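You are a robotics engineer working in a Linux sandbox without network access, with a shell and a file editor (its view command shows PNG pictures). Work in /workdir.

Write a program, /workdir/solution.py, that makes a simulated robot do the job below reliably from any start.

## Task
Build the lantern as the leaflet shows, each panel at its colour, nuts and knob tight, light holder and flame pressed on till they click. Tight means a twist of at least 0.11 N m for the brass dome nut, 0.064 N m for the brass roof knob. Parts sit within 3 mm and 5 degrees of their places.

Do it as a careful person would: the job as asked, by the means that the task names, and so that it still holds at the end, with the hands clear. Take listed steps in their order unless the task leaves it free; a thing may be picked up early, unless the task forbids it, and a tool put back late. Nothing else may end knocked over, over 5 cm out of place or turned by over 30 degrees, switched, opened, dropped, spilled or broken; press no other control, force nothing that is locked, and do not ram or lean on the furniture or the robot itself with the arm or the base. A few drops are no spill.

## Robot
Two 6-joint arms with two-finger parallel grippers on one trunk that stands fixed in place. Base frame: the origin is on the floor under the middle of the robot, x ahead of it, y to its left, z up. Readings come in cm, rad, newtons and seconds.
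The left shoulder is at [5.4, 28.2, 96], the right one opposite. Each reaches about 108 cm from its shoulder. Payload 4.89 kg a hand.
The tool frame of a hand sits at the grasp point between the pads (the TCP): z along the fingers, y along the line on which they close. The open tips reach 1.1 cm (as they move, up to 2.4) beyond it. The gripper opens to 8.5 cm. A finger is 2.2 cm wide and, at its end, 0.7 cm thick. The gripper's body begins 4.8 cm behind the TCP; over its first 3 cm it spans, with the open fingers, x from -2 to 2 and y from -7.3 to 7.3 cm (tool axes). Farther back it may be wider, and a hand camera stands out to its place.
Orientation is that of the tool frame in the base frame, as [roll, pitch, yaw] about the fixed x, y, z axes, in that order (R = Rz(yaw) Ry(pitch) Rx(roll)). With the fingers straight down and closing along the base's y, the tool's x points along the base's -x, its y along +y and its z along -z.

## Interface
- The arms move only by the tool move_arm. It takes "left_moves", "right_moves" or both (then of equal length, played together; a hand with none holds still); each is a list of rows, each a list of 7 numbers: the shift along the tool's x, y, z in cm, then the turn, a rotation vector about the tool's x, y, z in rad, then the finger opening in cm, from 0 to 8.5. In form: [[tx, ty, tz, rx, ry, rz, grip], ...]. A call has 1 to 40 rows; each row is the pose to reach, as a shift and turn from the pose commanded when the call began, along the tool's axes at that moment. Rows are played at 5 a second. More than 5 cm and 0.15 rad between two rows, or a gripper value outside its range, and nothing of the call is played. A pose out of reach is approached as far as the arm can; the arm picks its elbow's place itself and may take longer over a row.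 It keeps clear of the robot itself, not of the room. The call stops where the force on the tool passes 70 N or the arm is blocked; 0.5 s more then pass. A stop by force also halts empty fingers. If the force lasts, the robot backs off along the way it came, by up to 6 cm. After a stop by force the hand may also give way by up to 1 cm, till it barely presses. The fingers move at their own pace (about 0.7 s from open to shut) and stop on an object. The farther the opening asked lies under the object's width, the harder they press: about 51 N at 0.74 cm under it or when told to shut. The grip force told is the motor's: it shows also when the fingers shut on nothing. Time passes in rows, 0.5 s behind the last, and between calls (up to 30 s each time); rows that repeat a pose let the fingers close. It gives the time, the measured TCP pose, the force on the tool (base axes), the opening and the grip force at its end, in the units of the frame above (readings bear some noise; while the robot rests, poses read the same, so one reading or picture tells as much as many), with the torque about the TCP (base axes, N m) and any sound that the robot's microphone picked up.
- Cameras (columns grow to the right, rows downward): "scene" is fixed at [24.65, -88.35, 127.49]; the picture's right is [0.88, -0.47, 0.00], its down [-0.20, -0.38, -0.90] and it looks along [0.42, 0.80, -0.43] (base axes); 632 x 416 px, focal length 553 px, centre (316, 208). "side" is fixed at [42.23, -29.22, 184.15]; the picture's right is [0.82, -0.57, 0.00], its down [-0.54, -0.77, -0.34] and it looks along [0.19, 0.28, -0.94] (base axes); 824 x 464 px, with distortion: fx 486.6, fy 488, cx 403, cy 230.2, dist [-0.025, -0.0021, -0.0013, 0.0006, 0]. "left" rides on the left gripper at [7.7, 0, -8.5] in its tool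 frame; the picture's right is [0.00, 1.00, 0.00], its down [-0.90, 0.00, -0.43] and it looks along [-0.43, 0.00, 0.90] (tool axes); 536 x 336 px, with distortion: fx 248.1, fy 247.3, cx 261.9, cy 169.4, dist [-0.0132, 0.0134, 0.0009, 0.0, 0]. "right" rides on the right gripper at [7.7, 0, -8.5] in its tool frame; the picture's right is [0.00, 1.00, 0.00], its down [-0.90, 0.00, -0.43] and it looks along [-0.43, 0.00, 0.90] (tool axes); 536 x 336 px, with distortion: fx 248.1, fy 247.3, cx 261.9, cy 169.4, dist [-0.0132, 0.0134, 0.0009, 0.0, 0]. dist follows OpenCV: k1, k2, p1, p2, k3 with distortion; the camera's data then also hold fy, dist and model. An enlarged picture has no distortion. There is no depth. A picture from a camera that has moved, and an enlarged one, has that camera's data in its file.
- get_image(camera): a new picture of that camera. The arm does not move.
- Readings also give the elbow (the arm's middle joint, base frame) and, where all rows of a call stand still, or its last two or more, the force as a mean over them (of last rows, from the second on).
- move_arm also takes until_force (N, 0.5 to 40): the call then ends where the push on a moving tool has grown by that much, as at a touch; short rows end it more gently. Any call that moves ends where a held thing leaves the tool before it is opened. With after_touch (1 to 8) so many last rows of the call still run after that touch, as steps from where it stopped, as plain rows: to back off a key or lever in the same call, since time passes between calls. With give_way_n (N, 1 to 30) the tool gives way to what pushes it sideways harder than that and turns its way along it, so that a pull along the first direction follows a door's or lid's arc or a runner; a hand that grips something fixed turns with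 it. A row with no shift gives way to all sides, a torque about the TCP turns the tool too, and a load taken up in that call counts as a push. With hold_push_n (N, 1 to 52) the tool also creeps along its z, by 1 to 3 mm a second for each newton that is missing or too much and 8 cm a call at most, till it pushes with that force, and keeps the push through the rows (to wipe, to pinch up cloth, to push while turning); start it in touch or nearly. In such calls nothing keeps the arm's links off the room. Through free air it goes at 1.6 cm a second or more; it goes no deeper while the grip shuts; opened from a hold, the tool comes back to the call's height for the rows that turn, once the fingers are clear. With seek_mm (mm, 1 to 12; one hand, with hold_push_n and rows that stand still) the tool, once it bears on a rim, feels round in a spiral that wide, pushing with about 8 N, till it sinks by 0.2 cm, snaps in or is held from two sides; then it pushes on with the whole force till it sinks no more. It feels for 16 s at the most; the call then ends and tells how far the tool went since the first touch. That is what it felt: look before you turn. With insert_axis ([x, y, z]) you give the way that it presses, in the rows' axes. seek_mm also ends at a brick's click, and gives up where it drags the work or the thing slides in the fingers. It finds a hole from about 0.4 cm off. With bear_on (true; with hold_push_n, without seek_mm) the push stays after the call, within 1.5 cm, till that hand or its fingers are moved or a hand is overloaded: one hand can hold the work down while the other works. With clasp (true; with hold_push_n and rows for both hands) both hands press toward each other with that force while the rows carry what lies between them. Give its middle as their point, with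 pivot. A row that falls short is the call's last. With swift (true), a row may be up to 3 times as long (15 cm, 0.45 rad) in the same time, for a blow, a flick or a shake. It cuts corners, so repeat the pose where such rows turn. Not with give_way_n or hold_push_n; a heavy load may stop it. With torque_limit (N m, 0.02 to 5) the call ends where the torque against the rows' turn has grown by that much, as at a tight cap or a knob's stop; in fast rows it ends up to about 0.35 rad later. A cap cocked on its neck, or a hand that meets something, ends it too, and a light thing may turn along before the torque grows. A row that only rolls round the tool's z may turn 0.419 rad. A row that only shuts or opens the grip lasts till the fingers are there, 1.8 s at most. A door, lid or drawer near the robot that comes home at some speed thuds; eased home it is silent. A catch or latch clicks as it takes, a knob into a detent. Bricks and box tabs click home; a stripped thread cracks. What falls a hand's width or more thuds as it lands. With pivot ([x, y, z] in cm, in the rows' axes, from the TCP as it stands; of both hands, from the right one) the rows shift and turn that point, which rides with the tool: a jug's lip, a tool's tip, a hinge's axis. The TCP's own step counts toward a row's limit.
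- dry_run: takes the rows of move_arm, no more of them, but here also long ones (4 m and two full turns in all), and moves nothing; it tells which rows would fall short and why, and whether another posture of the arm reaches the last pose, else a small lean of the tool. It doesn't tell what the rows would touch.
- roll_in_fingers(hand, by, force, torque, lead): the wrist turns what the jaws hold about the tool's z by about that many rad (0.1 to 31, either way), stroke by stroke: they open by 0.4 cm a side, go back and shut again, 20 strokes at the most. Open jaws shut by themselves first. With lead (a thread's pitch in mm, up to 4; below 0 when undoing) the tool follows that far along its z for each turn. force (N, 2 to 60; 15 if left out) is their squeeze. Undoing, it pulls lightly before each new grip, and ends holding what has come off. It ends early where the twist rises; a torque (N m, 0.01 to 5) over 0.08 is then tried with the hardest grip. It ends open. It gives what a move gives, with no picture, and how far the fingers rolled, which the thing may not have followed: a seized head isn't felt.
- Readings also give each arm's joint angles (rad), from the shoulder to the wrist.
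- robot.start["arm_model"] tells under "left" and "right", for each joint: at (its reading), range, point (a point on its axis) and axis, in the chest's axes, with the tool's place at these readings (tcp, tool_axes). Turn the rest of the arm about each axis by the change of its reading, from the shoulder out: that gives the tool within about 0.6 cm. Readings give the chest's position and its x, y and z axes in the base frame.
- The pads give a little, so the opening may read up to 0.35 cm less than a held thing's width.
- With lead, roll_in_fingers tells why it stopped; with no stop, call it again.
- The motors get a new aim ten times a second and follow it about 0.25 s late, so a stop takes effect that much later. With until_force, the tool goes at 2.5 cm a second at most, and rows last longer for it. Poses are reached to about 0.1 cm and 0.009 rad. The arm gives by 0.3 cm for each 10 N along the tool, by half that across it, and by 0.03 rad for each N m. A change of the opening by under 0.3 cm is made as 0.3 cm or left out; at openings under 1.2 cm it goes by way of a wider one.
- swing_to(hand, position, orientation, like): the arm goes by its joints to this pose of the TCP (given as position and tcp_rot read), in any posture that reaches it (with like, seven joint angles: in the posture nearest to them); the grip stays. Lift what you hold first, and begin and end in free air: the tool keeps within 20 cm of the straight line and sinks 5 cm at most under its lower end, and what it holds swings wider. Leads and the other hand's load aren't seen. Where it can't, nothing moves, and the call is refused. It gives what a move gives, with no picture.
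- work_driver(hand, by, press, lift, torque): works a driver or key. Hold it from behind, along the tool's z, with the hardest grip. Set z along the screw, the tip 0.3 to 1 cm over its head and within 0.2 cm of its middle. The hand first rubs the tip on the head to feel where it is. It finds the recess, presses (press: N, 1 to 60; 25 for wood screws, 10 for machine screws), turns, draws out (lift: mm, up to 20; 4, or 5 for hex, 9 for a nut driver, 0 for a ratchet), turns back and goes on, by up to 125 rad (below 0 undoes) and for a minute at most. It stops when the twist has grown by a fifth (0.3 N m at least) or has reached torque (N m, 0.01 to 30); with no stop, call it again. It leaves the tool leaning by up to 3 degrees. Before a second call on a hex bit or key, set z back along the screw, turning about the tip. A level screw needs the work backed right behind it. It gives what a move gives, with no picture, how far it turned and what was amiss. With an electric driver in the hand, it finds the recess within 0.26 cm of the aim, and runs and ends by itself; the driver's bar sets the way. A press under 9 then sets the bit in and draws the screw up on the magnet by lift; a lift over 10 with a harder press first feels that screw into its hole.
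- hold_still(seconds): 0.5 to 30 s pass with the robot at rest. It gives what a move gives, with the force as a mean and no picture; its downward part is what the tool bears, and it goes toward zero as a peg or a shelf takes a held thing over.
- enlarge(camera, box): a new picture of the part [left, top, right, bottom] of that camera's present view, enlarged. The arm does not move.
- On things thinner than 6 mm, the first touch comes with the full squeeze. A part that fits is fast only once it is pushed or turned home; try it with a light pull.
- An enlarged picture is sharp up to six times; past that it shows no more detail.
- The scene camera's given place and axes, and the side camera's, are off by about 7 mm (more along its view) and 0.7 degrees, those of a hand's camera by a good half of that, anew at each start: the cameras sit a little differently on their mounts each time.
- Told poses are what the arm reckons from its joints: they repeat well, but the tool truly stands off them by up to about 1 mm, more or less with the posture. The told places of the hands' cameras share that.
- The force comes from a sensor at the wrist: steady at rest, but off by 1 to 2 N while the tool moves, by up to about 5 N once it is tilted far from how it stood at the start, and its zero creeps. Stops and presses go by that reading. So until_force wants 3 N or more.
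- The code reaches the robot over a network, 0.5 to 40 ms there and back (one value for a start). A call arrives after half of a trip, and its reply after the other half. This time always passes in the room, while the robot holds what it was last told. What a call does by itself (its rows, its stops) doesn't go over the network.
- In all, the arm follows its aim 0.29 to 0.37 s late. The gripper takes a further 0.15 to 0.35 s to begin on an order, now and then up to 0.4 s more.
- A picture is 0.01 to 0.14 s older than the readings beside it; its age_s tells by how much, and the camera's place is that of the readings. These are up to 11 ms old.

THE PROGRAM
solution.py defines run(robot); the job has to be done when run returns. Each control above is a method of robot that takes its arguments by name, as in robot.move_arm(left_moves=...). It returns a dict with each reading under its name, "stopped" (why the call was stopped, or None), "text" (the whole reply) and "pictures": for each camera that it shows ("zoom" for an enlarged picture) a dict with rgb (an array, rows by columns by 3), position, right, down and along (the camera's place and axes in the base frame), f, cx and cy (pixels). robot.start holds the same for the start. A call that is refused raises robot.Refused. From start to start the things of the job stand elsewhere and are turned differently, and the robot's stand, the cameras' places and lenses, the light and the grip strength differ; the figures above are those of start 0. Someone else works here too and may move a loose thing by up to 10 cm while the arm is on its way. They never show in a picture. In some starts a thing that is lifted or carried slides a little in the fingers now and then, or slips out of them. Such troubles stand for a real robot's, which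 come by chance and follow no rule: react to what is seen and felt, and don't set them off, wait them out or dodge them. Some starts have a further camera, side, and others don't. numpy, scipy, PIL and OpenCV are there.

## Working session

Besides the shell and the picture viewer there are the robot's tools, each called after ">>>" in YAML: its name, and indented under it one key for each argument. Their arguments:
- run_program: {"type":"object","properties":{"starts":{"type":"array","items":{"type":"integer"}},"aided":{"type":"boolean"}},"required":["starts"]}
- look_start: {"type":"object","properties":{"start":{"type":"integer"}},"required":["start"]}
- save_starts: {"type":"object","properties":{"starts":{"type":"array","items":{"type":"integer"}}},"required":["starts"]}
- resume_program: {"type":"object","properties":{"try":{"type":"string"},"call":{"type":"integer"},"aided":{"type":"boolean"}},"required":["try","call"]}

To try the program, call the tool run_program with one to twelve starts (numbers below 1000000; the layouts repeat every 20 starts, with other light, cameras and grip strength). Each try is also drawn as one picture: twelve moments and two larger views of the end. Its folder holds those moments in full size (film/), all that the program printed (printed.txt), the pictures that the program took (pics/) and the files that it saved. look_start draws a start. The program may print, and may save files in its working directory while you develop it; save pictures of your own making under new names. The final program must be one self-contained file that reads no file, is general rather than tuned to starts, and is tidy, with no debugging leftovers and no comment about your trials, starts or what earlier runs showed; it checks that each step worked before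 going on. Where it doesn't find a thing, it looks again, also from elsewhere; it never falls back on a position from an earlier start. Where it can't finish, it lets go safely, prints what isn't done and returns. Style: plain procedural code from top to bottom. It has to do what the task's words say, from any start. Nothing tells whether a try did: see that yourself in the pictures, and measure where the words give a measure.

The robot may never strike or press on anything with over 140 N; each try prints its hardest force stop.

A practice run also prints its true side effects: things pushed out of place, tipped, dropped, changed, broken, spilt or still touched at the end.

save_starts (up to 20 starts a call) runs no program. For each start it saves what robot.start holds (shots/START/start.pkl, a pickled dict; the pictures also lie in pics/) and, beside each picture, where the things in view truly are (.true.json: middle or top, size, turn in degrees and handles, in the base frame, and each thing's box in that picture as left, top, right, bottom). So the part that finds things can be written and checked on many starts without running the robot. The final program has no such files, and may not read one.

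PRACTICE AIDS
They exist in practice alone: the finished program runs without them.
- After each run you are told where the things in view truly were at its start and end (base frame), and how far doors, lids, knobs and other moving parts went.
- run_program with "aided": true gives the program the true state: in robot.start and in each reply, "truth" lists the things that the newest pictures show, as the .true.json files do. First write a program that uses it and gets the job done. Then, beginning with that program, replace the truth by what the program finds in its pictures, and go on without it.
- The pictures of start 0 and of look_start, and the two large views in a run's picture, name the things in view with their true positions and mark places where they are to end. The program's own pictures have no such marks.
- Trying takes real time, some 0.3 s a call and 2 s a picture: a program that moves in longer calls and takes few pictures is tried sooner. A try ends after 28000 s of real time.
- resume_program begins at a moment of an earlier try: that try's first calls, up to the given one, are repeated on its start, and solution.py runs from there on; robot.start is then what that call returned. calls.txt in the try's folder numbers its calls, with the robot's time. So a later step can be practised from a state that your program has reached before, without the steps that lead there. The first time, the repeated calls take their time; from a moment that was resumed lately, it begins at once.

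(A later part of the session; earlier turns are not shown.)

```bash
cd /workdir && cat src/detect.py
```

```text
# ---------------------------------------------------------------- finding parts in a picture

def paint(shape, polygons):
    mask = np.zeros(shape, np.uint8)
    for uv in polygons:
        cv2.fillConvexPoly(mask, np.round(uv[hull(uv)] * 8).astype(np.int32), 1, shift=3)
    return mask


def seen(view, points):
    """Pixels of these points, and which of them are in the picture and not behind a finger."""
    if 'open' not in view:
        view['open'] = 1 - paint(view['rgb'].shape[:2], [to_pixels(view, piece) for piece in view['fingers']])
        view['open'][[0, -1]] = view['open'][:, [0, -1]] = 0
    uv = project(view, points)
    return uv, sample(view['open'], np.clip(uv, -9, 9999))


def ground(centre, half, grain, z):
    """A level grid of points; columns run along x and rows along y."""
    n = int(half / grain)
    x, y = np.meshgrid(*[c + grain * np.arange(-n, n + 1) for c in centre[:2]])
    return np.dstack([x, y, np.full_like(x, z)])


def table_grey(views):
    """The tints of the bare table, which is the lighter of the common greys in front of the robot."""
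    values = []
    for view in views:
        uv, valid = seen(view, ground((72, view['told'][1, 3]), 16, 0.5, TABLE))
        values.append(sample(tints(view), uv)[valid > 0])
    values = np.concatenate(values)
    tint = np.zeros(2)
    for spread in (0.2, 0.1, 0.06):
        greys = values[np.linalg.norm(values[:, 1:] - tint, axis=1) < spread]
        tint = np.median(greys[:, 1:], 0)
    return np.float32([np.percentile(greys[:, 0], 75), *tint])


def match(view, kind, rests, half):
    """Scores the part's silhouette in each of these poses, shifted by up to half. Returns the best (score, pose) pairs."""
    grain, lens, centre = GRAIN[kind], eye(view)[:3, 3], middle(kind, rests[-1])
    z = centre[2]

    def flat(piece, T):
        ray = apply(T, piece) - lens
        return (lens[:2] + ray[:, :2] * (z - lens[2]) / np.minimum(ray[:, 2:], -1.0) - centre[:2]) / grain

    extent = np.concatenate([flat(corners_of(kind), T) for T in rests])
    if np.abs(extent).max() > 150:
        return []
    low, n = np.floor(extent.min(0)) - 6, int(half / grain)
    width, height = (np.ceil(extent.max(0)) + 7 - low).astype(int)
    x, y = np.meshgrid(centre[0] + grain * (low[0] + np.arange(-n, width + n)), centre[1] + grain * (low[1] + np.arange(-n, height + n)))
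    uv, valid = seen(view, np.dstack([x, y, np.full_like(x, z)]))
    valid = valid.astype(np.float32)
    maps = []
    for surface, _, _ in MODELS[kind]:
        value, suits = (sample(image, uv) for image in likeness(view, surface))
        maps.append([valid, valid * value, valid * value ** 2, valid * suits])

    def means(planes, mask):
        count, *sums = (cv2.matchTemplate(plane, mask.astype(np.float32), cv2.TM_CCORR) for plane in planes)
        return count / max(mask.sum(), 1), *(total / (count + 1e-3) for total in sums)

    def score(layer, T):
        surface, pieces, _ = MODELS[kind][layer]
        body = paint((height, width), [flat(piece, T) - low for piece in pieces])
        ring = cv2.dilate(body, cv2.getStructuringElement(cv2.MORPH_ELLIPSE, (5, 5) if surface == 'hole' else (9, 9))) - body
        (in_view, a, a2, suits), (ring_in_view, b, b2) = means(maps[layer], body), means(maps[layer][:3], ring)
        scatter = np.sqrt(np.maximum(2 * (a2 + b2) - (a + b) ** 2, 0) + 0.3 ** 2)
        return (a - b) / scatter * ramp(suits, 0.1, 0.7) * ramp(np.minimum(in_view, ring_in_view), 0.3, 0.85)

    if max(score(0, T).max() for T in rests[::len(rests) // 3 + 2]) < 0.25:
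        return []
    scores = [np.mean([score(layer, T) for layer in range(len(maps))], 0) for T in rests]
    best, which = np.max(scores, 0), np.argmax(scores, 0)
    peaks = np.argwhere((best == cv2.dilate(best, np.ones((7, 7), np.uint8))) & (best > 0.3))
    return [(float(best[i, j]), frame(grain * vec(j - n, i - n, 0)) @ rests[which[i, j]]) for i, j in peaks]


def rests_at(kind, p):
    """The ways in which a part can rest with its middle over p."""
    return [frame(p - middle(kind, T) * (1, 1, 0)) @ T for T in RESTS[kind]]


def detect(view, kind, centre, radius):
    """Places within radius of centre where the view seems to show this part, the likeliest first."""
    cell = 8.0 if GRAIN[kind] < 0.2 else 12.0
    cells = ground(centre, radius + cell / 2, cell, {'base': TABLE, 'frame': TRAY + 1}.get(kind, TRAY))
    found = [f for c in cells[seen(view, cells)[1] > 0] for f in match(view, kind, rests_at(kind, c), cell / 2 + 0.5)]
    kept = []
    for score, T in sorted(found, key=lambda f: -f[0]):
        if all(norm(middle(kind, T) - middle(kind, other)) > 10 * GRAIN[kind] for _, other in kept):
            kept.append((score, T))
    return kept


def measure(kind, guess, views, spread, reaches=(0.4, 0.25, 0.15, 0.08, 0.05)):
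    """Refines a part's pose; spread gives the expected shifts and turns about its middle. Returns (share, pose)."""
    pivot = frame(middle(kind, guess))
    rest = inv(pivot) @ guess
    model = [(surface, pieces, covers + S['built'] * (kind == 'base')) for surface, pieces, covers in MODELS[kind]]
    x, share = fit(model, lambda x, view: inv(eye(view)) @ shifted(pivot, x) @ rest, spread, views, reaches)
    return share, shifted(pivot, x) @ rest


def by_notches(T, views):
    """A post's pose, turned by quarters so that its grooves are where its top shows notches."""
    patch, notch = box(0.1, 0.08, (POST_HEIGHT, POST_HEIGHT)), np.zeros(4)
    for view in views:
        spots = np.array([turned(patch + (1.05 if k % 2 else 0.85, 0, 0), k * QUARTER / 2) for k in range(8)])
        shade = sample(tints(view), project(view, apply(T, spots))).mean(1)
        notch += np.minimum(0.5, np.linalg.norm(shade[::2] - np.median(shade[1::2], 0), axis=1))
    return T @ frame(R=rz(QUARTER * np.argmax(notch + np.roll(notch, 1))))


def agreement(kind, T, views):
    """How well the part's silhouette at T is filled with its colour, and free of it around."""
    return float(np.mean([max([0.0] + [score for score, _ in match(view, kind, [T], GRAIN[kind] * 1.1)]) for view in views]))


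def room(view, centre, half, own=None):
    """A function that gives, for points near centre, the distance to anything in the view that is not bare top."""
    grain = half / 80
    grid = ground(centre, half, grain, centre[2])
    uv, valid = seen(view, grid)
    light, u, v = cv2.split(sample(tints(view) - S['grey', view['camera']], uv))
    taken = (np.hypot(u, v) > 0.17) | (light > 0.3) | (valid == 0)
    if own is not None:
        mine = paint(view['open'].shape, [project(view, apply(own[1], piece)) for piece in pieces_of(own[0])])
        taken &= cv2.dilate(sample(mine, uv), np.ones((5, 5), np.uint8)) == 0
    taken = cv2.morphologyEx(taken.astype(np.uint8), cv2.MORPH_OPEN, np.ones((2, 2), np.uint8))
    unseen = S['pins'] + S['roof'] * (not own or own[0] != 'roof')              # these are too grey to show
    taken |= paint(taken.shape, [(piece - grid[0, 0])[:, :2] / grain for piece in unseen])
    distance = cv2.distanceTransform(1 - taken, cv2.DIST_L2, 5) - cv2.distanceTransform(taken, cv2.DIST_L2, 5)
    return lambda points: grain * sample(distance, (points[None, :, :2] - grid[0, 0, :2]) / grain)[0]
```

```bash
cd /workdir && cat src/handle.py
```

```text
# ---------------------------------------------------------------- getting about

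HAND = [((-1.9, -4.5, -4.0), (1.9, 4.5, -1.3)), ((-2.0, -7.3, -10.0), (2.0, 7.3, -4.0)), ((-5.4, -3.0, -11.7), (0, 3.0, -8.0)),
        ((0, -2.0, -11.3), (9.5, 2.0, -8.0)), ((-3.8, -3.8, -16.0), (3.8, 3.8, -10.0)),
        ((-5.0, -5.0, -30.0), (5.0, 5.0, -16.0))]                                           # boxes in tool axes


def at_height(T, z):
    return raised(T, z - T[2, 3])


def within_reach(hand, T):
    """T with the fingers tipped away from the shoulder as far as it takes to get there."""
    axis = np.cross(level(bearing(T[:3, 3] - S['shoulder', hand])), UP)
    tipped = [shifted(T, np.r_[0, 0, 0, a * axis]) for a in np.arange(0, 0.8, 0.05)]
    return next((M for M in tipped if posture(hand, M)[0] > 0.6), T)


def skyline():
    return TABLE + max(piece[:, 2].max() for piece in RODS + S['built'])


def safe_height(hand, T):
    """The TCP height at which the hand, turned like T, and its load pass over everything."""
    hang = 2.4
    if S['held', hand]:
        kind, H = S['held', hand]
        hang = max(hang, T[2, 3] - apply(T @ H, corners_of(kind))[:, 2].min())
    return skyline() + 1.3 + hang


def above(hand, T):
    return within_reach(hand, at_height(T, max(T[2, 3], safe_height(hand, T))))


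def rise(hand):
    top = above(hand, S['aim', hand])
    if top[2, 3] > S['aim', hand][2, 3] + 0.2:
        go(hand, top)


def travel(hand, T, grip=None):
    """Up, across and down to T."""
    rise(hand)
    top = above(hand, T)
    go(hand, top, grip=grip)
    if top[2, 3] > T[2, 3] + 0.01:
        go(hand, T)


def park(hand):
    travel(hand, down((52, 38 if hand == 'left' else -48, 108)))


def lower(hand, distance, limit=4.0, step=0.3):
    """Goes straight down until something is felt. Returns how much of the distance is left."""
    goal = S['aim', hand][2, 3] - distance
    while S['aim', hand][2, 3] > goal + 0.01:
        start = S['aim', hand]
        n = int(np.ceil((start[2, 3] - goal) / step))
        if play(hand, [at_height(start, z) for z in np.linspace(start[2, 3], goal, n + 1)[1:41]], until_force=limit)['stopped']:
            break
    return tcp(hand)[2, 3] - goal


def settle(hand, T, tolerance=0.04):
    """Works off what the hand, or the foot of its load, is left beside where the pose T would have it."""
    point = S['held', hand][1][:3, 3] if S['held', hand] else np.zeros(3)
    for _ in range(5):
        miss = (apply(T, point) - apply(tcp(hand), point)) * (1, 1, 0)
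        if norm(miss) < tolerance:
            break
        there = frame(miss) @ S['aim', hand]
        play(hand, [raised(there, 0.2), there])


def ease(hand):
    """Lifts the hand until it no longer presses."""
    for _ in range(4):
        if force(hand)[2] > 2.5:
            play(hand, [raised(S['aim', hand], 0.03 * force(hand)[2])] * 2)
    S['aim', hand] = frame(tcp(hand)[:3, 3], S['aim', hand][:3, :3])


def set_fingers(hand, width):
    S['grip', hand] = width
    play(hand, [S['aim', hand]] * 3)


def let_go(hand, spare=1.2):
    part_with(hand)
    set_fingers(hand, min(8.5, opening(hand) + spare))


def tall_things():
    """Points on what the hand's body has to stay clear of."""
    points = [np.array([S['leaflet'] + (z / 2, y, z) for y in range(-22, 23, 2) for z in range(0, 28, 2)])]
    for piece in RODS + S['built']:
        grid = np.meshgrid(*[np.linspace(low, high, int((high - low) / 2) + 2) for low, high in zip(piece.min(0), piece.max(0))])
        points.append(apply(S['base'], np.stack(grid, -1).reshape(-1, 3)))
    return np.concatenate(points + S['roof'])


def hand_room(G, points):
    q = apply(inv(G), points)
    return min(np.linalg.norm(np.maximum(0, np.maximum(low - q, q - high)), axis=1).min() for low, high in HAND)


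# ---------------------------------------------------------------- looking for things

# Expected errors of a pose, and how far the edges are sought in each round when it is only roughly known.
FIRM, LOOSE, ASKEW = (0.3, 0.3, 0.15, 0.01, 0.01, 0.03), (0.6, 0.6, 0.5, 0.06, 0.06, 0.25), (0.6, 0.6, 0.5, 0.3, 0.3, 0.3)
COARSE = (0.8, 0.6, 0.4, 0.25, 0.15, 0.08, 0.05)
LOOK_ALIKES = ('flame', 'nut', 'knob')


def size_of(kind):
    return norm(np.ptp(corners_of(kind), axis=0)) / 2


def look_twice(hand, over, sights, yaw=0.0):
    """Close views of the (point, radius) sights from above this place, at two turns of the wrist that end at yaw."""
    poses = [down(over, a) for a in (yaw - np.sign(wrap(yaw - 0.3)) * QUARTER, yaw)]
    views = []
    for T in poses:
        travel(hand, above(hand, T))
        views += [look(hand, point, radius) for point, radius in sights]
    return views


def lookouts(hand, kind):
    """Tool poses from which a hand's camera surveys the table, beginning where this part is laid out."""
    if kind == 'base':
        return [down(p) for p in ((62, -14, 110), (72, -20, 104), (58, -30, 112), (62, 0, 108))]
    if kind == 'space':
        places = [(-12, 6, 106), (-16, 20, 108)] if hand == 'left' else [(-14, -30, 106), (-10, -48, 106), (-14, 4, 106)]
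    elif hand == 'left':
        places = [(-13, 32, 110), (-20, 22, 110), (-4, 34, 104), (-18, 44, 108), (-12, 6, 106)]
    else:
        places = [(-8, -27, 104), (-17, -36, 106), (2, -32, 100), (-14, -6, 106), (-14, 20, 104)][::-1 if kind == 'post' else 1]
    return [within_reach(hand, down(S['leaflet'] * (1, 1, 0) + p - (14.5, 0, 0))) for p in places]


def is_loose(kind, T):
    """False for what belongs to the lantern already, and for the drawings on the leaflet behind it."""
    if kind == 'base':
        return True
    p = middle(kind, T)
    on_leaflet = p[0] > S['leaflet'][0] - 1.5 and abs(p[1] - S['leaflet'][1]) < 24
    return not on_leaflet and np.abs(apply(inv(S['base']), p)[:2]).max() > 7.5


def examine(hand, kind, guess):
    """Measures a part from close by. Returns its pose and the views, or None if it is not there."""
    p = middle(kind, guess)
    views = look_twice(hand, p, [(p, size_of(kind) + 2.2)])
    floor = p * (1, 1, 0) + apply(guess, corners_of(kind))[:, 2].min() * UP
    found = []
    for other in LOOK_ALIKES if kind in LOOK_ALIKES else (kind,):
        for upright in (True, False):
            rests = [T for T in rests_at(other, floor) if (T[2, 2] > 0.5) == upright]
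            matches = match(views[-1], other, rests, 1.8) if rests else []
            if matches:
                share, T = measure(other, max(matches, key=lambda m: m[0])[1], views, LOOSE if upright else ASKEW, COARSE)
                found.append((share + agreement(other, T, views), share, other, T))
    quality, share, other, T = max(found, key=lambda f: f[0], default=(0, 0, None, None))
    if other != kind or share < 0.3 or quality < 0.95:
        return None
    return by_notches(T, views) if kind == 'post' else T, views


def survey(hand, T):
    """A wide view from this lookout. Notes where the roof lies, as the hand has to keep clear of it."""
    travel(hand, T, grip=None if S['held', hand] else 8.5)
    view = look(hand)
    S.setdefault(('grey', hand), table_grey([view]))
    if hand == 'right' and 'leaflet' in S:
        roofs = [P for score, P in detect(view, 'roof', T[:3, 3] + (8, 0, 0), 30) if score > 0.6 and is_loose('roof', P)]
        S['roof'] = [apply(P, corners_of('roof')) for P in roofs[:1]] or S['roof']
    return view


def spot(hand, kind, glances=99):
    """Yields likely places of a loose part within the hand's reach, looking from one place after another."""
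    for least in (0.45, 0.32):
        tried = []
        for T in lookouts(hand, kind):
            found = [P for score, P in detect(survey(hand, T), kind, T[:3, 3] + (8, 0, 0), 30) if score > least and is_loose(kind, P)
                     and (kind == 'base' or any(reachable(hand, G) for G, _ in ways_to_grip(kind, P)))
                     and all(norm(middle(kind, P) - p) > 1.2 for p in tried)][:3]
            tried += [middle(kind, P) for P in found]
            yield from found
            glances -= 1
            if not glances:
                return


def search(hand, kind, glances=99):
    return next(filter(None, (examine(hand, kind, guess) for guess in spot(hand, kind, glances))), None)


def locate(hand, kind):
    found = search(hand, kind)
    if not found:
        raise Trouble('the %s is not to be found' % kind)
    return found


def calibrate(hand, kind):
    """Finds how the hand's camera really sits, from views of one part all round. Returns that part's pose."""
    for guess in spot(hand, kind):
        target = middle(kind, guess)
        ahead = bearing(target - S['shoulder', hand])
        views = []
        for yaw, lean in ((1.5, 0), (1.2, 0.4), (0, 0.45), (-1.2, 0.4), (-1.5, 0), (0, 0)):
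            T = down(target, ahead + yaw, lean)
            T[:3, 3] -= T[:3, 2] * (safe_height(hand, T) + 0.5 - target[2]) / np.cos(lean)
            travel(hand, within_reach(hand, T))
            views.append(look(hand, target, size_of(kind) + 0.5))
        floor = guess[2, 3] * UP + target * (1, 1, 0)
        matches = match(views[-1], kind, [T for T in rests_at(kind, floor) if T[2, 2] > 0.5], 2.0)
        start = max(matches, key=lambda m: m[0], default=(0, guess))[1]
        x, share = fit(MODELS[kind], lambda x, view: inv(view['told'] @ shifted(np.eye(4), x)) @ shifted(start, np.r_[x[6:9], 0, 0, x[9]]),
                       [0.4] * 3 + [0.01] * 3 + [1.0, 1.0, 0.3, 0.15], views, (1.4, 1.2, 1.0, 0.8, 0.6, 0.4, 0.25, 0.15, 0.1, 0.06))
        if share > 0.5:
            S['fix', hand] = shifted(np.eye(4), x)
            return shifted(start, np.r_[x[6:9], 0, 0, x[9]])
    raise Trouble('the %s is not to be found' % kind)


# ---------------------------------------------------------------- taking things

# Where a standing part is gripped: its width there, and the height of the fingertips over its foot.
GRIPS = {'holder': (4.5, 0.3), 'light': (3.8, 1.2), 'flame': (1.28, 0.3), 'post': (2.2, 9.0), 'frame': (3.81, -0.2),
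         'nut': (1.75, 0.3), 'roof': (2.36, 2.9), 'knob': (2.2, 1.3), **dict.fromkeys(SIDES, (0.3, 9.2))}
# A part on its side: how far from its foot it is gripped, and the tilt from which it rights itself when it is stood up.
SIDE_GRIPS = {'flame': (0.8, 0.2), 'nut': (1.1, 0.25), 'knob': (1.7, 0.05)}
MOST_LEAN = 1.05                        # beyond this the hand's body would touch the table


def tips_at(p, yaw, lean, width):
    """The tool pose that puts the middle of the fingertips at p."""
    return down(p, yaw, lean) @ frame((0, 0, -tip_reach(width)))


def ways_to_grip(kind, T):
    """Tool poses in which the fingers can close on a part at rest, each with a cost."""
    width, height = GRIPS[kind]
    if T[2, 2] < 0.5:
        along, slack = SIDE_GRIPS[kind]                     # leaning over its head to stand it up, or upright to move it
        lean, yaw = np.arccos(T[2, 2]) - MOST_LEAN - slack, bearing(-T[:3, 2])
        floor = apply(T, corners_of(kind))[:, 2].min()
        p = apply(T, along * UP) * (1, 1, 0) + (floor + 0.12) * UP
        ways = [(tips_at(p + 1.1 * np.sin(lean) * UP, yaw + a, lean, width), abs(a) * 3) for a in (0, 0.1, -0.1)]
        return ways + [(tips_at(p, yaw + a + b, 0, width), 0.5 + abs(a)) for a in (0, 0.2, -0.2, 0.4, -0.4) for b in (0, np.pi)]
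    if kind in SIDES:                                       # by the side edge, which leaves the top to the other hand
        return [(facing_robot(T) @ tips_at((0, -2.0, 6.2), QUARTER, lean, width), abs(lean - 1.05)) for lean in (1.05, 0.95, 1.15)]
    if kind == 'frame':
        ways = [tips_at(5.1 * level(a) + height * UP, a + b, 0, width) for a in SIDES.values() for b in (QUARTER, -QUARTER)]
    else:
        ways = [tips_at(height * UP, a, 0, width) for a in (SIDES.values() if kind in ('post', 'roof') else np.arange(24) * np.pi / 12)]
    return [(T @ G, 0.05 * abs(bearing(-(T @ G)[:3, 0]))) for G in ways]


def facing_robot(T):
    """A panel's pose with x out of its printed face, which looks at the robot while the panel is in its rack."""
    return T if T[0, 0] < 0 else T @ frame(R=rz(np.pi))


def choose_grip(hand, kind, T, views, goals):
    """The grip with the most room for the fingers and the hand. Returns its tool pose and the opening to come with."""
    width, tall = GRIPS[kind][0], tall_things()
    ways = [(G, cost) for G, cost in ways_to_grip(kind, T) if reachable(hand, G, raised(G, 3)) and hand_room(G, tall) > 0.6
            and (not goals or any(reachable(hand, goal @ inv(T) @ G) for goal in goals))]
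    if not ways:
        raise Trouble('the %s lies where the hand cannot take it' % kind)
    if kind in ('post', *SIDES):
        return min(ways, key=lambda way: way[1])[0], width + 1.6
    tips = apply(ways[0][0], (0, 0, 2.3))
    rooms = [room(view, middle(kind, T) * (1, 1, 0) + (tips[2] + 0.3) * UP, size_of(kind) + 3, (kind, T)) for view in views]
    options = []
    for G, cost in ways:
        for spare in (1.4, 0.7):
            prints = apply(G, [(x, side * (width + spare + y) / 2, 2.3) for x in (-1.1, -0.4, 0.4, 1.1) for y in (0, 1.4) for side in (1, -1)])
            clear = np.mean([min(0.7, distance(prints).min()) for distance in rooms])
            options.append((clear + 0.4 * spare - cost, G, width + spare))
    return max(options, key=lambda option: option[0])[1:]


def close_on(hand, kind, T, G):
    """Shuts the fingers on the part at T. The hand is near G, and the pads draw the part in line with them."""
    set_fingers(hand, GRIPS[kind][0] - 0.14 if kind == 'light' else 0.0)          # the tea light's shell is thin
    if abs(opening(hand) - GRIPS[kind][0]) > 0.25:
        raise Trouble('the fingers did not close on the %s' % kind)
    miss = inv(tcp(hand)) @ G
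    S['held', hand] = kind, frame(miss[:3, 3] * (1, 0, 1), rot(rotvec(miss[:3, :3]) * (0, 1, 0))) @ inv(G) @ T


def take(hand, kind, T, views, goals=()):
    """Grips a part that was just measured, so that the hand can bring it to one of the goals, and lifts it a little."""
    if T[2, 2] > (0.9995 if kind == 'frame' else 0.9):
        T = frame(middle(kind, T) - middle(kind, flatten(T))) @ flatten(T)
    G, width = choose_grip(hand, kind, T, views, goals)
    rest = 0.8 + apply(T, corners_of(kind))[:, 2].max() - apply(G, (1.1, 0, 2.4))[2]
    travel(hand, raised(G, rest), grip=width)
    sight = [look(hand, apply(G, (0, 0, 2)), min(size_of(kind), 5) + 1)]
    share, now = measure(kind, T, sight, FIRM)
    if share < 0.4 or norm(now[:3, 3] - T[:3, 3]) > 0.4:
        raise Trouble('the %s is no longer where it was seen' % kind)
    now = measure(kind, now, views + sight * 2, FIRM, (0.2, 0.15, 0.08, 0.05))[1]
    T, G = (frame(middle(kind, now) - middle(kind, T)) @ M for M in (T, G))
    settle(hand, raised(G, rest), 0.06)
    deeper = 0.35 if T[2, 2] < 0.5 else 0.0                 # a part on its side is gripped just over the top it lies on
    if lower(hand, S['aim', hand][2, 3] - G[2, 3] + deeper, 3.0, 0.2 if deeper else 0.35) > deeper + 0.3:
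        raise Trouble('something is in the way of the fingers at the %s' % kind)
    if deeper:
        go(hand, raised(S['aim', hand], 0.08))
    close_on(hand, kind, T, G)
    if kind == 'post':
        S['pins'].append(apply(T, box(0.4, 0.4, (0, 0))))
    if kind == 'roof':
        S['roof'] = []
    go(hand, raised(S['aim', hand], 3))


def check_hold(hand):
    """Measures how the load sits in the fingers now."""
    kind, H = S['held', hand]
    if opening(hand) < GRIPS[kind][0] - 0.25:
        raise Trouble('the %s slipped out of the fingers' % part_with(hand))
    view = look(hand, middle(kind, tcp(hand) @ H), size_of(kind) + 0.6, past_load=False)
    pivot = frame((0, 0, 1.2))

    def slid(x):
        return shifted(pivot, x) @ inv(pivot) @ H

    def place(x, view):
        return inv(eye(view)) @ view['tool'] @ slid(x)

    x, share = fit(MODELS[kind], place, (0.06, 0.04, 0.04, 0.005, 0.02, 0.02), [view], (0.2, 0.15, 0.08, 0.05))
    if share < 0.7:
        tries = [fit(MODELS[kind], place, (0.3, 0.04, 0.5, 0.005, 0.15, 0.02), [view], (0.6, 0.4, 0.25, 0.15, 0.08, 0.05), (0, 0, z, 0, a, 0))
                 for z in (0, 0.6) for a in (0, 0.12, -0.12)]
        x, share = max(tries + [(x, share + 0.15)], key=lambda t: t[1])
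    if share < 0.3:
        raise Trouble('the %s does not sit in the fingers as it should' % kind)
    S['held', hand] = kind, slid(x)
    return slid(x)


def free_place(hand, kind, turns):
    """A tool pose, with one of these orientations, that puts the load on a bare piece of top in the right hand's reach."""
    H, tall = S['held', hand][1], tall_things()
    for need in (4.0, 2.5):
        for lookout in lookouts(hand, 'space'):
            centre = lookout[:3, 3] * (1, 1, 0) + (0, 0, TRAY)
            distance = room(survey(hand, lookout), centre, 24)
            spots = ground(centre, 16, 1.0, TRAY).reshape(-1, 3)
            spots = spots[distance(spots) > need]
            options = []
            for R in turns if len(spots) else ():
                load = apply(frame(R=R) @ H, corners_of(kind))
                G = frame(-middle(kind, frame(R=R) @ H) * (1, 1, 0) - load[:, 2].min() * UP, R)
                behind = -R[:3, 2] * (1, 1, 0)
                under = [distance(spots + d * behind) - r for d, r in ((4, 3.0), (14, 3.2)) if norm(behind) > 0.5]
                clear = np.min([distance(spots) - need, np.full(len(spots), 2.0)] + under, 0)
                options += [(c - 0.03 * norm(p - centre), frame(p) @ G, p) for p, c in zip(spots, clear) if c > 0]
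            for _, G, p in sorted(options, key=lambda option: -option[0])[:600]:
                if reachable(hand, G, raised(G, 12), spare=1.0) and reachable('right', down(p + 11 * UP), spare=2.5) and \
                        min(hand_room(G, tall) - 1.5, np.linalg.norm((tall - p)[:, :2], axis=1).min() - 5) > 0:
                    return G
    raise Trouble('there is no free place to put the %s' % kind)


def set_down(hand):
    """Puts the load on a free place: upright if the grip allows, else with its head to the robot. Returns its pose."""
    kind, H = S['held', hand][0], check_hold(hand)
    lean = np.arccos(np.clip(-H[2, 2], -1, 1))
    if lean < 0.3:
        turns = [down((0, 0, 0), a)[:3, :3] for a in (0, QUARTER, -QUARTER)]
    elif lean < MOST_LEAN + SIDE_GRIPS[kind][1] + 0.12 and H[0, 2] > 0:
        turns = [down((0, 0, 0), np.pi + a, -min(lean, MOST_LEAN))[:3, :3] for a in np.r_[0.5:1.6:0.2, -0.5:-1.6:-0.2]]
    else:
        turns = [down((0, 0, 0), a, np.sign(H[0, 2]) * (lean - QUARTER) * (lean < 1.4))[:3, :3]
                 for a in ((0, 0.5, -0.5) if H[0, 2] > 0 else (2.0, -2.0))]
    G = free_place(hand, kind, turns)
    travel(hand, raised(G, 1.5))
    H = check_hold(hand)
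    if lower(hand, 2.8, 3.0, 0.2) < 0.1:
        raise Trouble('there is nothing under the %s' % kind)
    place = tcp(hand) @ H
    let_go(hand)
    go(hand, raised(S['aim', hand] @ frame((0, 0, -3.5)), 0.5))
    return place


def fetch(kind, goals=()):
    """Gets a part into the right hand, upright. Posts beyond its reach are brought by the left hand."""
    found = None
    if S['last'] is not None and not S['held', 'right'] and not S['held', 'left'] and reachable('right', down(S['last'][:3, 3] + 12 * UP)):
        found = examine('right', kind, S['last'])
    for _ in range(6):
        if S['held', 'right'] and S['held', 'right'][1][2, 2] < -0.9:
            return
        if S['held', 'right']:
            found = examine('right', kind, set_down('right'))
        found = found or search('right', kind, 1 if kind == 'post' else 99)
        if kind == 'post' and not found:
            park('right')
            if not S['held', 'left']:
                take('left', kind, *locate('left', kind))
            place = set_down('left')
            park('left')
            found = examine('right', kind, place) or search('right', kind)
        if not found:
            raise Trouble('the %s is not to be found' % kind)
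        take('right', kind, *found, goals if found[0][2, 2] > 0.5 else ())
    raise Trouble('the %s will not stand up' % kind)


def hand_over(colour, goal):
    """The left hand takes a panel from its rack and gives it to the right hand."""
    if S['held', 'right']:
        return
    meeting = frame(S['leaflet'] * (1, 1, 0) + (-26, 14, skyline() + 1.5), rz(np.pi))
    travel('right', down(meeting[:3, 3] + (0, -24, 16)))
    if not S['held', 'left']:
        T, views = locate('left', colour)
        take('left', colour, facing_robot(T), views)
    travel('left', meeting @ inv(S['held', 'left'][1]))
    grips = [tips_at(GRIPS[colour][1] * UP, a, 0, 0.3) for a in (-QUARTER, QUARTER)]
    grip = next(G for G in grips if abs(posture('right', goal @ G)[2]) < 2.4)
    T = tcp('left') @ S['held', 'left'][1]
    views = []
    for G in (down(apply(T, (1, 0, PANEL_HEIGHT + 5))), raised(T @ grip, 4.5)):
        go('right', G, grip=2.4)
        views.append(look('right', middle(colour, T) + 2 * UP, 7))
    share, T = measure(colour, T, views, LOOSE, COARSE)
    if share < 0.5:
        raise Trouble('the %s panel is not in the left hand as it should be' % colour)
    go('right', raised(T @ grip, 3.5))
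    if lower('right', 3.5) > 0.3:
        raise Trouble('something is in the way of the fingers at the %s panel' % colour)
    close_on('right', colour, T, T @ grip)
    let_go('left', 2.0)
    go('left', S['aim', 'left'] @ frame((0, 0, -6)), frame((0, 14, 0)) @ S['aim', 'left'] @ frame((0, 0, -6)))
```

```bash
cd /workdir && cat src/steps.py
```

```text
# ---------------------------------------------------------------- the lantern

POST_TOP = BASE_FLOOR + POST_HEIGHT
FRAME_TOP = POST_TOP + 1.0
ROOF_FOOT = FRAME_TOP - 0.74


def on_base(z, xy=(0, 0, 0), yaw=0.0):
    return S['base'] @ frame(xy + z * UP, rz(yaw))


def post_place(a, z=BASE_FLOOR):
    """Pose of the post that is turned by a on the base, so that its grooves face its neighbours."""
    return on_base(z, rz(a) @ (-5, 5, 0), a)


def all_round(T, turns):
    return [T @ M for M in standing(turns)]


def record(kind, T):
    S['done'].append(kind)
    S['built'] += [apply(inv(S['base']) @ T, piece) for piece in pieces_of(kind)]


def sight(wanted):
    """Measures things on the lantern, given as (kind, expected pose, point to look at, radius), from opposite sides.

    Returns their poses, with None for what is not there.
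    """
    over = np.mean([point for _, _, point, _ in wanted], 0)
    ahead = bearing(over - S['shoulder', 'right'])
    views = []
    for yaw in sorted((ahead + 1.4, ahead - 1.7), key=lambda a: abs(wrap(a - bearing(-S['aim', 'right'][:3, 0])))):
        travel('right', above('right', raised(down(over, yaw), 6)), grip=None if S['held', 'right'] else 8.5)
        views.append([look('right', point, radius) for _, _, point, radius in wanted])
    found = []
    for (kind, T, _, _), pair in zip(wanted, zip(*views)):
        share, T = measure(kind, T, list(pair), FIRM if kind != 'post' else (0.3, 0.3, 0.15, 0.004, 0.004, 0.08))
        found.append(None if share < 0.33 else by_notches(T, pair) if kind == 'post' else T)
    return found


def sight_part(kind, T):
    if kind == 'post':
        return sight([(kind, T, apply(T, POST_HEIGHT * UP), 2.2)])[0]
    return sight([(kind, T, middle(kind, T), size_of(kind) + 0.6)])[0]


def needed(T, kind):
    if T is None:
        raise Trouble('the %s on the lantern is not to be seen' % kind)
    return T


def sight_posts(turns):
    return [needed(T, 'post') for T in sight([('post', T, apply(T, POST_HEIGHT * UP), 2.2) for T in map(post_place, turns)])]


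def sight_rods(corners):
    tops = [on_base(ROD_TOP, c) for c in corners]
    return [needed(T, 'rod')[:3, 3] for T in sight([('rod', T, T[:3, 3], 1.5) for T in tops])]


def landmark():
    """The part that shows best where the lantern stands, and its height."""
    return ('frame', POST_TOP) if 'frame' in S['done'] else ('base', 0.0)


def find_lantern():
    """Measures anew where the lantern stands. Returns how far it has moved."""
    (kind, z), before = landmark(), S['base']
    T = sight_part(kind, on_base(z))
    if T is None:
        T = locate('right', 'base')[0] @ frame(z * UP)
    S['base'] = frame(vec(*T[:2, 3], before[2, 3]), rz(bearing(T[:3, 0])))
    return max(norm(apply(S['base'], c) - apply(before, c)) for c in CORNERS)


def seems_unmoved():
    kind, z = landmark()
    share, T = measure(kind, on_base(z), [look('right', on_base(z)[:3, 3], 10)], FIRM)
    return share > 0.3 and norm((T - on_base(z))[:2, 3]) < 0.3


def is_there(kind, T, leeway=0.33):
    """Looks whether the part that last left the fingers sits at T."""
    P = None if S['last'] is None or S['held', 'right'] else sight_part(kind, T)
    if P is None:
        return False
    miss = middle(kind, P) - middle(kind, T)
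    square = kind not in ('post', 'frame', 'roof') or abs(wrap(bearing(P[:3, 0]) - bearing(T[:3, 0]))) < 0.3
    return square and norm(miss[:2]) < 0.45 and abs(miss[2]) < leeway and P[2, 2] > 0.997


def handiest(poses):
    """Of these tool poses, the one that leaves the hand and the wrist the most room."""
    tall = tall_things()
    poses = [G for G in poses if reachable('right', G)]
    if not poses:
        raise Trouble('the hand cannot get to the place on the lantern')
    return min(poses, key=lambda G: abs(posture('right', G)[2]) - 0.3 * posture('right', G)[0] - 3 * min(hand_room(G, tall), 2.5))


def hover(goals):
    """Brings the load to whichever of these poses suits the hand best. Returns the tool's pose."""
    H = check_hold('right')
    G = handiest([T @ inv(H) for T in goals])
    travel('right', raised(G, 1.0))
    if S['held', 'right'][0] != 'frame' and not seems_unmoved():
        if find_lantern() > 0.3:
            raise Trouble('the lantern has been moved')
        travel('right', raised(G, 1.0))
    G = G @ H @ inv(check_hold('right'))
    go('right', raised(G, 0.5))
    lower('right', 0.5)
    return G


def ring(radius, count):
    return [radius * level(2 * np.pi * k / count) for k in range(count)]


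AROUND = [np.zeros(3)] + ring(0.16, 6) + ring(0.3, 10)


def enter(G, depth, offsets=AROUND):
    """Lowers the load from G by depth. Where it lands on a rim, it tries again a little to the side."""
    for offset in offsets:
        settle('right', frame(offset) @ G)
        if lower('right', S['aim', 'right'][2, 3] - G[2, 3] + depth, 3.0, 0.12) < 0.2:
            return
        go('right', frame(offset) @ G)
    raise Trouble('the %s does not go in' % S['held', 'right'][0])


def seat(T, inward=0.0):
    """Lowers the load until it rests, which should be at the height of T. If it stops short, it is wiggled."""
    kind, H = S['held', 'right']

    def left():
        return (tcp('right') @ H)[2, 3] - T[2, 3]

    if left() > 2.0:
        lower('right', left() - 1.5, 8.0, 0.45)
    towards = inward * unit((S['base'][:3, 3] - tcp('right')[:3, 3]) * (1, 1, 0) + 1e-9)
    for twist in (0.0, 0.04, -0.08, 0.04):
        play('right', [shifted(S['aim', 'right'], np.r_[towards + 0.1 * UP, 0, 0, twist * (kind == 'post')])] * 2)
        lower('right', left() + 0.6, 5.0, 0.15)
        if left() < 0.25:
            break
    if not -0.6 < left() < 1.3:
        raise Trouble('the %s does not go down to its place' % kind)


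def leave(kind, T):
    let_go('right')
    if not is_there(kind, T):
        raise Trouble('the %s does not sit at its place' % kind)


def press(T, width, pushes):
    """Presses on the point T with the fingertips, harder and harder, till it clicks. Returns how far above T they end."""
    G = handiest([T @ tips_at((0, 0, 0), a, 0, width) @ frame((0, 0 if width else 0.35, 0)) for a in SIDES.values()])
    travel('right', raised(G, 2.0), grip=width)
    settle('right', raised(G, 2.0))
    high = lower('right', S['aim', 'right'][2, 3] - G[2, 3] + 0.6, 5.0, 0.15) - 0.6
    for push in pushes:
        if high > -0.4 and not S['clicked']:
            yielding = frame(0.015 * force('right') * (1, 1, 0)) @ S['aim', 'right']
            play('right', [yielding] * 10, hold_push_n=push)
    high = tcp('right')[2, 3] - G[2, 3]
    ease('right')
    go('right', raised(S['aim', 'right'], 2.0))
    return high


def click_home(kind, T, top, width):
    if not -0.4 < press(raised(T, top), width, (12, 22, 32, 42, 52)) < (0.4 if S['clicked'] else 0.1):
        raise Trouble('the %s does not click home' % kind)
    record(kind, T)


def put_holder():
    if not is_there('holder', on_base(BASE_FLOOR + 0.1)):
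        find_lantern()
        fetch('holder')
        S['clicked'] = False
        enter(hover(all_round(on_base(2.8), 24)), 0.75)
        lower('right', 0.8, 4.0, 0.15)
        let_go('right')
    click_home('holder', on_base(BASE_FLOOR), 1.38, 3.5)


def draw_near():
    """Slides the lantern, by the holder, as far as it takes for the right hand to reach over all four rods."""
    tops = [down(on_base(ROD_TOP + 12.5, c)[:3, 3]) for c in CORNERS]
    way = next((d for d in np.arange(0, 9, 0.5) if all(posture('right', frame((-d, 0, 0)) @ T)[0] > 0.7 for T in tops)), 9)
    if way > 0.5:
        width, height = GRIPS['holder']
        G = handiest([on_base(BASE_FLOOR) @ tips_at(height * UP, a, 0, width) for a in SIDES.values()])
        travel('right', raised(G, 2.0), grip=width + 1.2)
        if lower('right', 2.0) > 0.3:
            raise Trouble('something is in the way of the fingers at the holder')
        set_fingers('right', 0.0)
        go('right', frame((-way, 0, 0)) @ S['aim', 'right'], step=0.4)
        S['base'] = frame((-way, 0, 0)) @ S['base']
        set_fingers('right', width + 1.2)
        find_lantern()


def put_light():
    if not is_there('light', on_base(2.3)):
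        T = flatten(needed(sight_part('holder', on_base(BASE_FLOOR)), 'holder'))
        fetch('light')
        enter(hover(all_round(raised(T, 1.8), 24)), 0.95)
        lower('right', 0.9, 4.0, 0.15)
        leave('light', on_base(2.3))
    record('light', on_base(2.3))


def put_flame():
    T = flatten(needed(sight_part('light', on_base(2.3)), 'light'))
    if not is_there('flame', on_base(4.78)):
        fetch('flame')
        S['clicked'] = False
        enter(hover(all_round(raised(T, 3.45), 24)), 0.85)
        lower('right', 0.7, 4.0, 0.15)
        let_go('right')
    click_home('flame', frame(vec(*T[:2, 3], on_base(4.68)[2, 3]), S['base'][:3, :3]), 2.6, 0.0)


def put_post(a):
    if not is_there('post', post_place(a)):
        T = post_place(a)
        T[:3, 3] = sight_rods([rz(a) @ (-5, 5, 0)])[0] + 0.4 * UP
        fetch('post', [T])
        enter(hover([T]), 1.2)
        seat(post_place(a), 0.05)
        leave('post', post_place(a))
    record('post', post_place(a))


def put_panel(colour):
    a = SIDES[colour]
    place = on_base(BASE_FLOOR, 5 * level(a), a)
    if S['last'] is None or S['held', 'right'] or norm((S['last'] - place)[:2, 3]) > 0.5:
        posts = sight_posts((a - QUARTER, a + np.pi))
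        ends = apply(posts[0], (0.85, 0, POST_HEIGHT)), apply(posts[1], (0, -0.85, POST_HEIGHT))
        T = frame((ends[0] + ends[1]) / 2 + 0.4 * UP, rz(bearing(ends[0] - ends[1]) - QUARTER))
        hand_over(colour, T)
        offsets = [(0, 0, 0), (0.07, 0, 0), (-0.07, 0, 0), (0, 0.12, 0), (0, -0.12, 0), (0.14, 0, 0), (-0.14, 0, 0)]
        enter(hover([T]), 1.2, offsets @ T[:3, :3].T)
        seat(place)
        let_go('right')
    S['clicked'] = False
    if abs(press(raised(place, PANEL_HEIGHT), 0.0, (10,))) > 0.33:
        S['last'] = None
        raise Trouble('the %s panel does not sit at its place' % colour)
    record(colour, place)


def square_posts():
    """Turns back any post that the panels have twisted, holding it by the strip of its top that is outside them."""
    for _ in range(3):
        find_lantern()
        posts = zip(SIDES.values(), sight_posts(SIDES.values()))
        twisted = [(a, T) for a, T in posts if abs(wrap(bearing(T[:3, 0]) - bearing(post_place(a)[:3, 0]))) > 0.045]
        if not twisted:
            return
        for a, T in twisted:
            square = frame(T[:3, 3], post_place(a)[:3, :3])
            G = handiest([square @ tips_at((*xy, POST_HEIGHT - 1.0), yaw + b, 0, 2.2)
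                          for xy, yaw in (((0, 1.55), QUARTER), ((-1.55, 0), 0)) for b in (0, np.pi)])
            travel('right', raised(G, 3.5), grip=3.0)
            settle('right', raised(G, 3.5))
            if lower('right', 3.5) < 0.3:
                set_fingers('right', 2.0)
                set_fingers('right', 3.0)


def put_frame():
    if not is_there('frame', on_base(POST_TOP)):
        tops = np.array(sight_rods(CORNERS))
        arms = (tops - tops.mean(0)) @ (1, 1j, 0) / (np.array(CORNERS) @ (1, 1j, 0))
        goals = all_round(frame(tops.mean(0) + 0.4 * UP, rz(np.angle(arms.mean()))), 4)
        fetch('frame', goals)
        enter(hover(goals), 1.2)
        seat(on_base(POST_TOP))
        leave('frame', on_base(POST_TOP))
    record('frame', on_base(POST_TOP))


def screw_on(kind, T, top, torque):
    """Sets a nut or knob on the thread that ends at top, and turns it down to T until it is tight."""
    if is_there(kind, raised(T, 0.25), 0.5):
        width, height = GRIPS[kind]
        G = handiest(all_round(frame(vec(*top[:2], T[2, 3])) @ tips_at((height + 0.25) * UP, 0, 0, width), 12))
        travel('right', raised(G, 2.5), grip=width + 1.2)
        lower('right', 2.5)
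    else:
        S['last'] = None
        fetch(kind)
        settle('right', hover(all_round(frame(top + 0.4 * UP), 12)))
        lower('right', 1.6, 3.0, 0.1)
        part_with('right')
    for _ in range(4):
        reply = note(S['robot'].roll_in_fingers(hand='right', by=31, force=15, torque=torque, lead=0.8))
        S['aim', 'right'], S['grip', 'right'] = tcp('right'), opening('right')
        if reply['stopped']:
            break
    if 'torque asked for' not in (reply['stopped'] or '') or not is_there(kind, T):
        raise Trouble('the %s does not go tight' % kind)
    record(kind, T)


def put_nut(corner):
    screw_on('nut', on_base(FRAME_TOP, corner), sight_rods([corner])[0], 0.16)


def put_roof():
    if not is_there('roof', on_base(ROOF_FOOT)):
        goals = all_round(raised(flatten(needed(sight_part('frame', on_base(POST_TOP)), 'frame')), 1.4), 4)
        fetch('roof', goals)
        enter(hover(goals), 0.95)
        seat(on_base(ROOF_FOOT))
        leave('roof', on_base(ROOF_FOOT))
    record('roof', on_base(ROOF_FOOT))


def put_knob():
    T = flatten(needed(sight_part('roof', on_base(ROOF_FOOT)), 'roof'))
    screw_on('knob', on_base(ROOF_FOOT + 3.96), T[:3, 3] + 4.85 * UP, 0.1)


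# ---------------------------------------------------------------- the job

def back_off():
    """Takes the hands out of the way; each opens unless it carries something."""
    for hand in ('right', 'left'):
        if not S['held', hand] and S['grip', hand] < opening(hand) + 0.1:
            set_fingers(hand, min(8.5, opening(hand) + 1.2))
        rise(hand)
    park('left')


def persist(step, *arguments):
    """Does a step. When it goes wrong, the hands back off, the lantern is measured anew and the step begins again."""
    S['last'], trouble = None, None
    for _ in range(6):
        try:
            if trouble:
                back_off()
                if 'leaflet' in S:
                    find_lantern()
            return step(*arguments)
        except (Trouble, S['robot'].Refused) as error:
            trouble = str(error)
    raise Trouble(trouble)


def get_bearings():
    park('left')
    S['base'] = calibrate('right', 'base')
    S['leaflet'] = S['base'][:3, 3] + (14.5, 0, 0)
    park('right')
    calibrate('left', 'post')
    park('left')


def stand_clear():
    """Puts down whatever a hand still holds, and takes both hands away from the lantern."""
    for hand in ('left', 'right'):
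        if S['held', hand]:
            set_down(hand)
        park(hand)


JOB = [('finding the base', get_bearings), ('light holder', put_holder), ('drawing the base near', draw_near),
       ('tea light', put_light), ('flame', put_flame),
       *[('post', put_post, a) for a in (-QUARTER, np.pi, 0.0, QUARTER)],
       *[(colour + ' panel', put_panel, colour) for colour in ('green', 'pink', 'yellow', 'blue')],
       ('squaring the posts', square_posts), ('top frame', put_frame),
       *[('nut', put_nut, CORNERS[k]) for k in (0, 3, 1, 2)], ('roof', put_roof), ('knob', put_knob)]


def run(robot):
    begin(robot)
    S.update(built=[], done=[], roof=[], pins=[])
    for number, (_, step, *arguments) in enumerate(JOB):
        try:
            persist(step, *arguments)
        except Trouble as trouble:
            print('Stopped: %s. Not done: %s.' % (trouble, ', '.join(name for name, *_ in JOB[number:])))
            break
    else:
        print('The lantern is built.')
    try:
        persist(stand_clear)
    except Trouble as trouble:
        print('The hands could not be taken away: %s.' % trouble)
```

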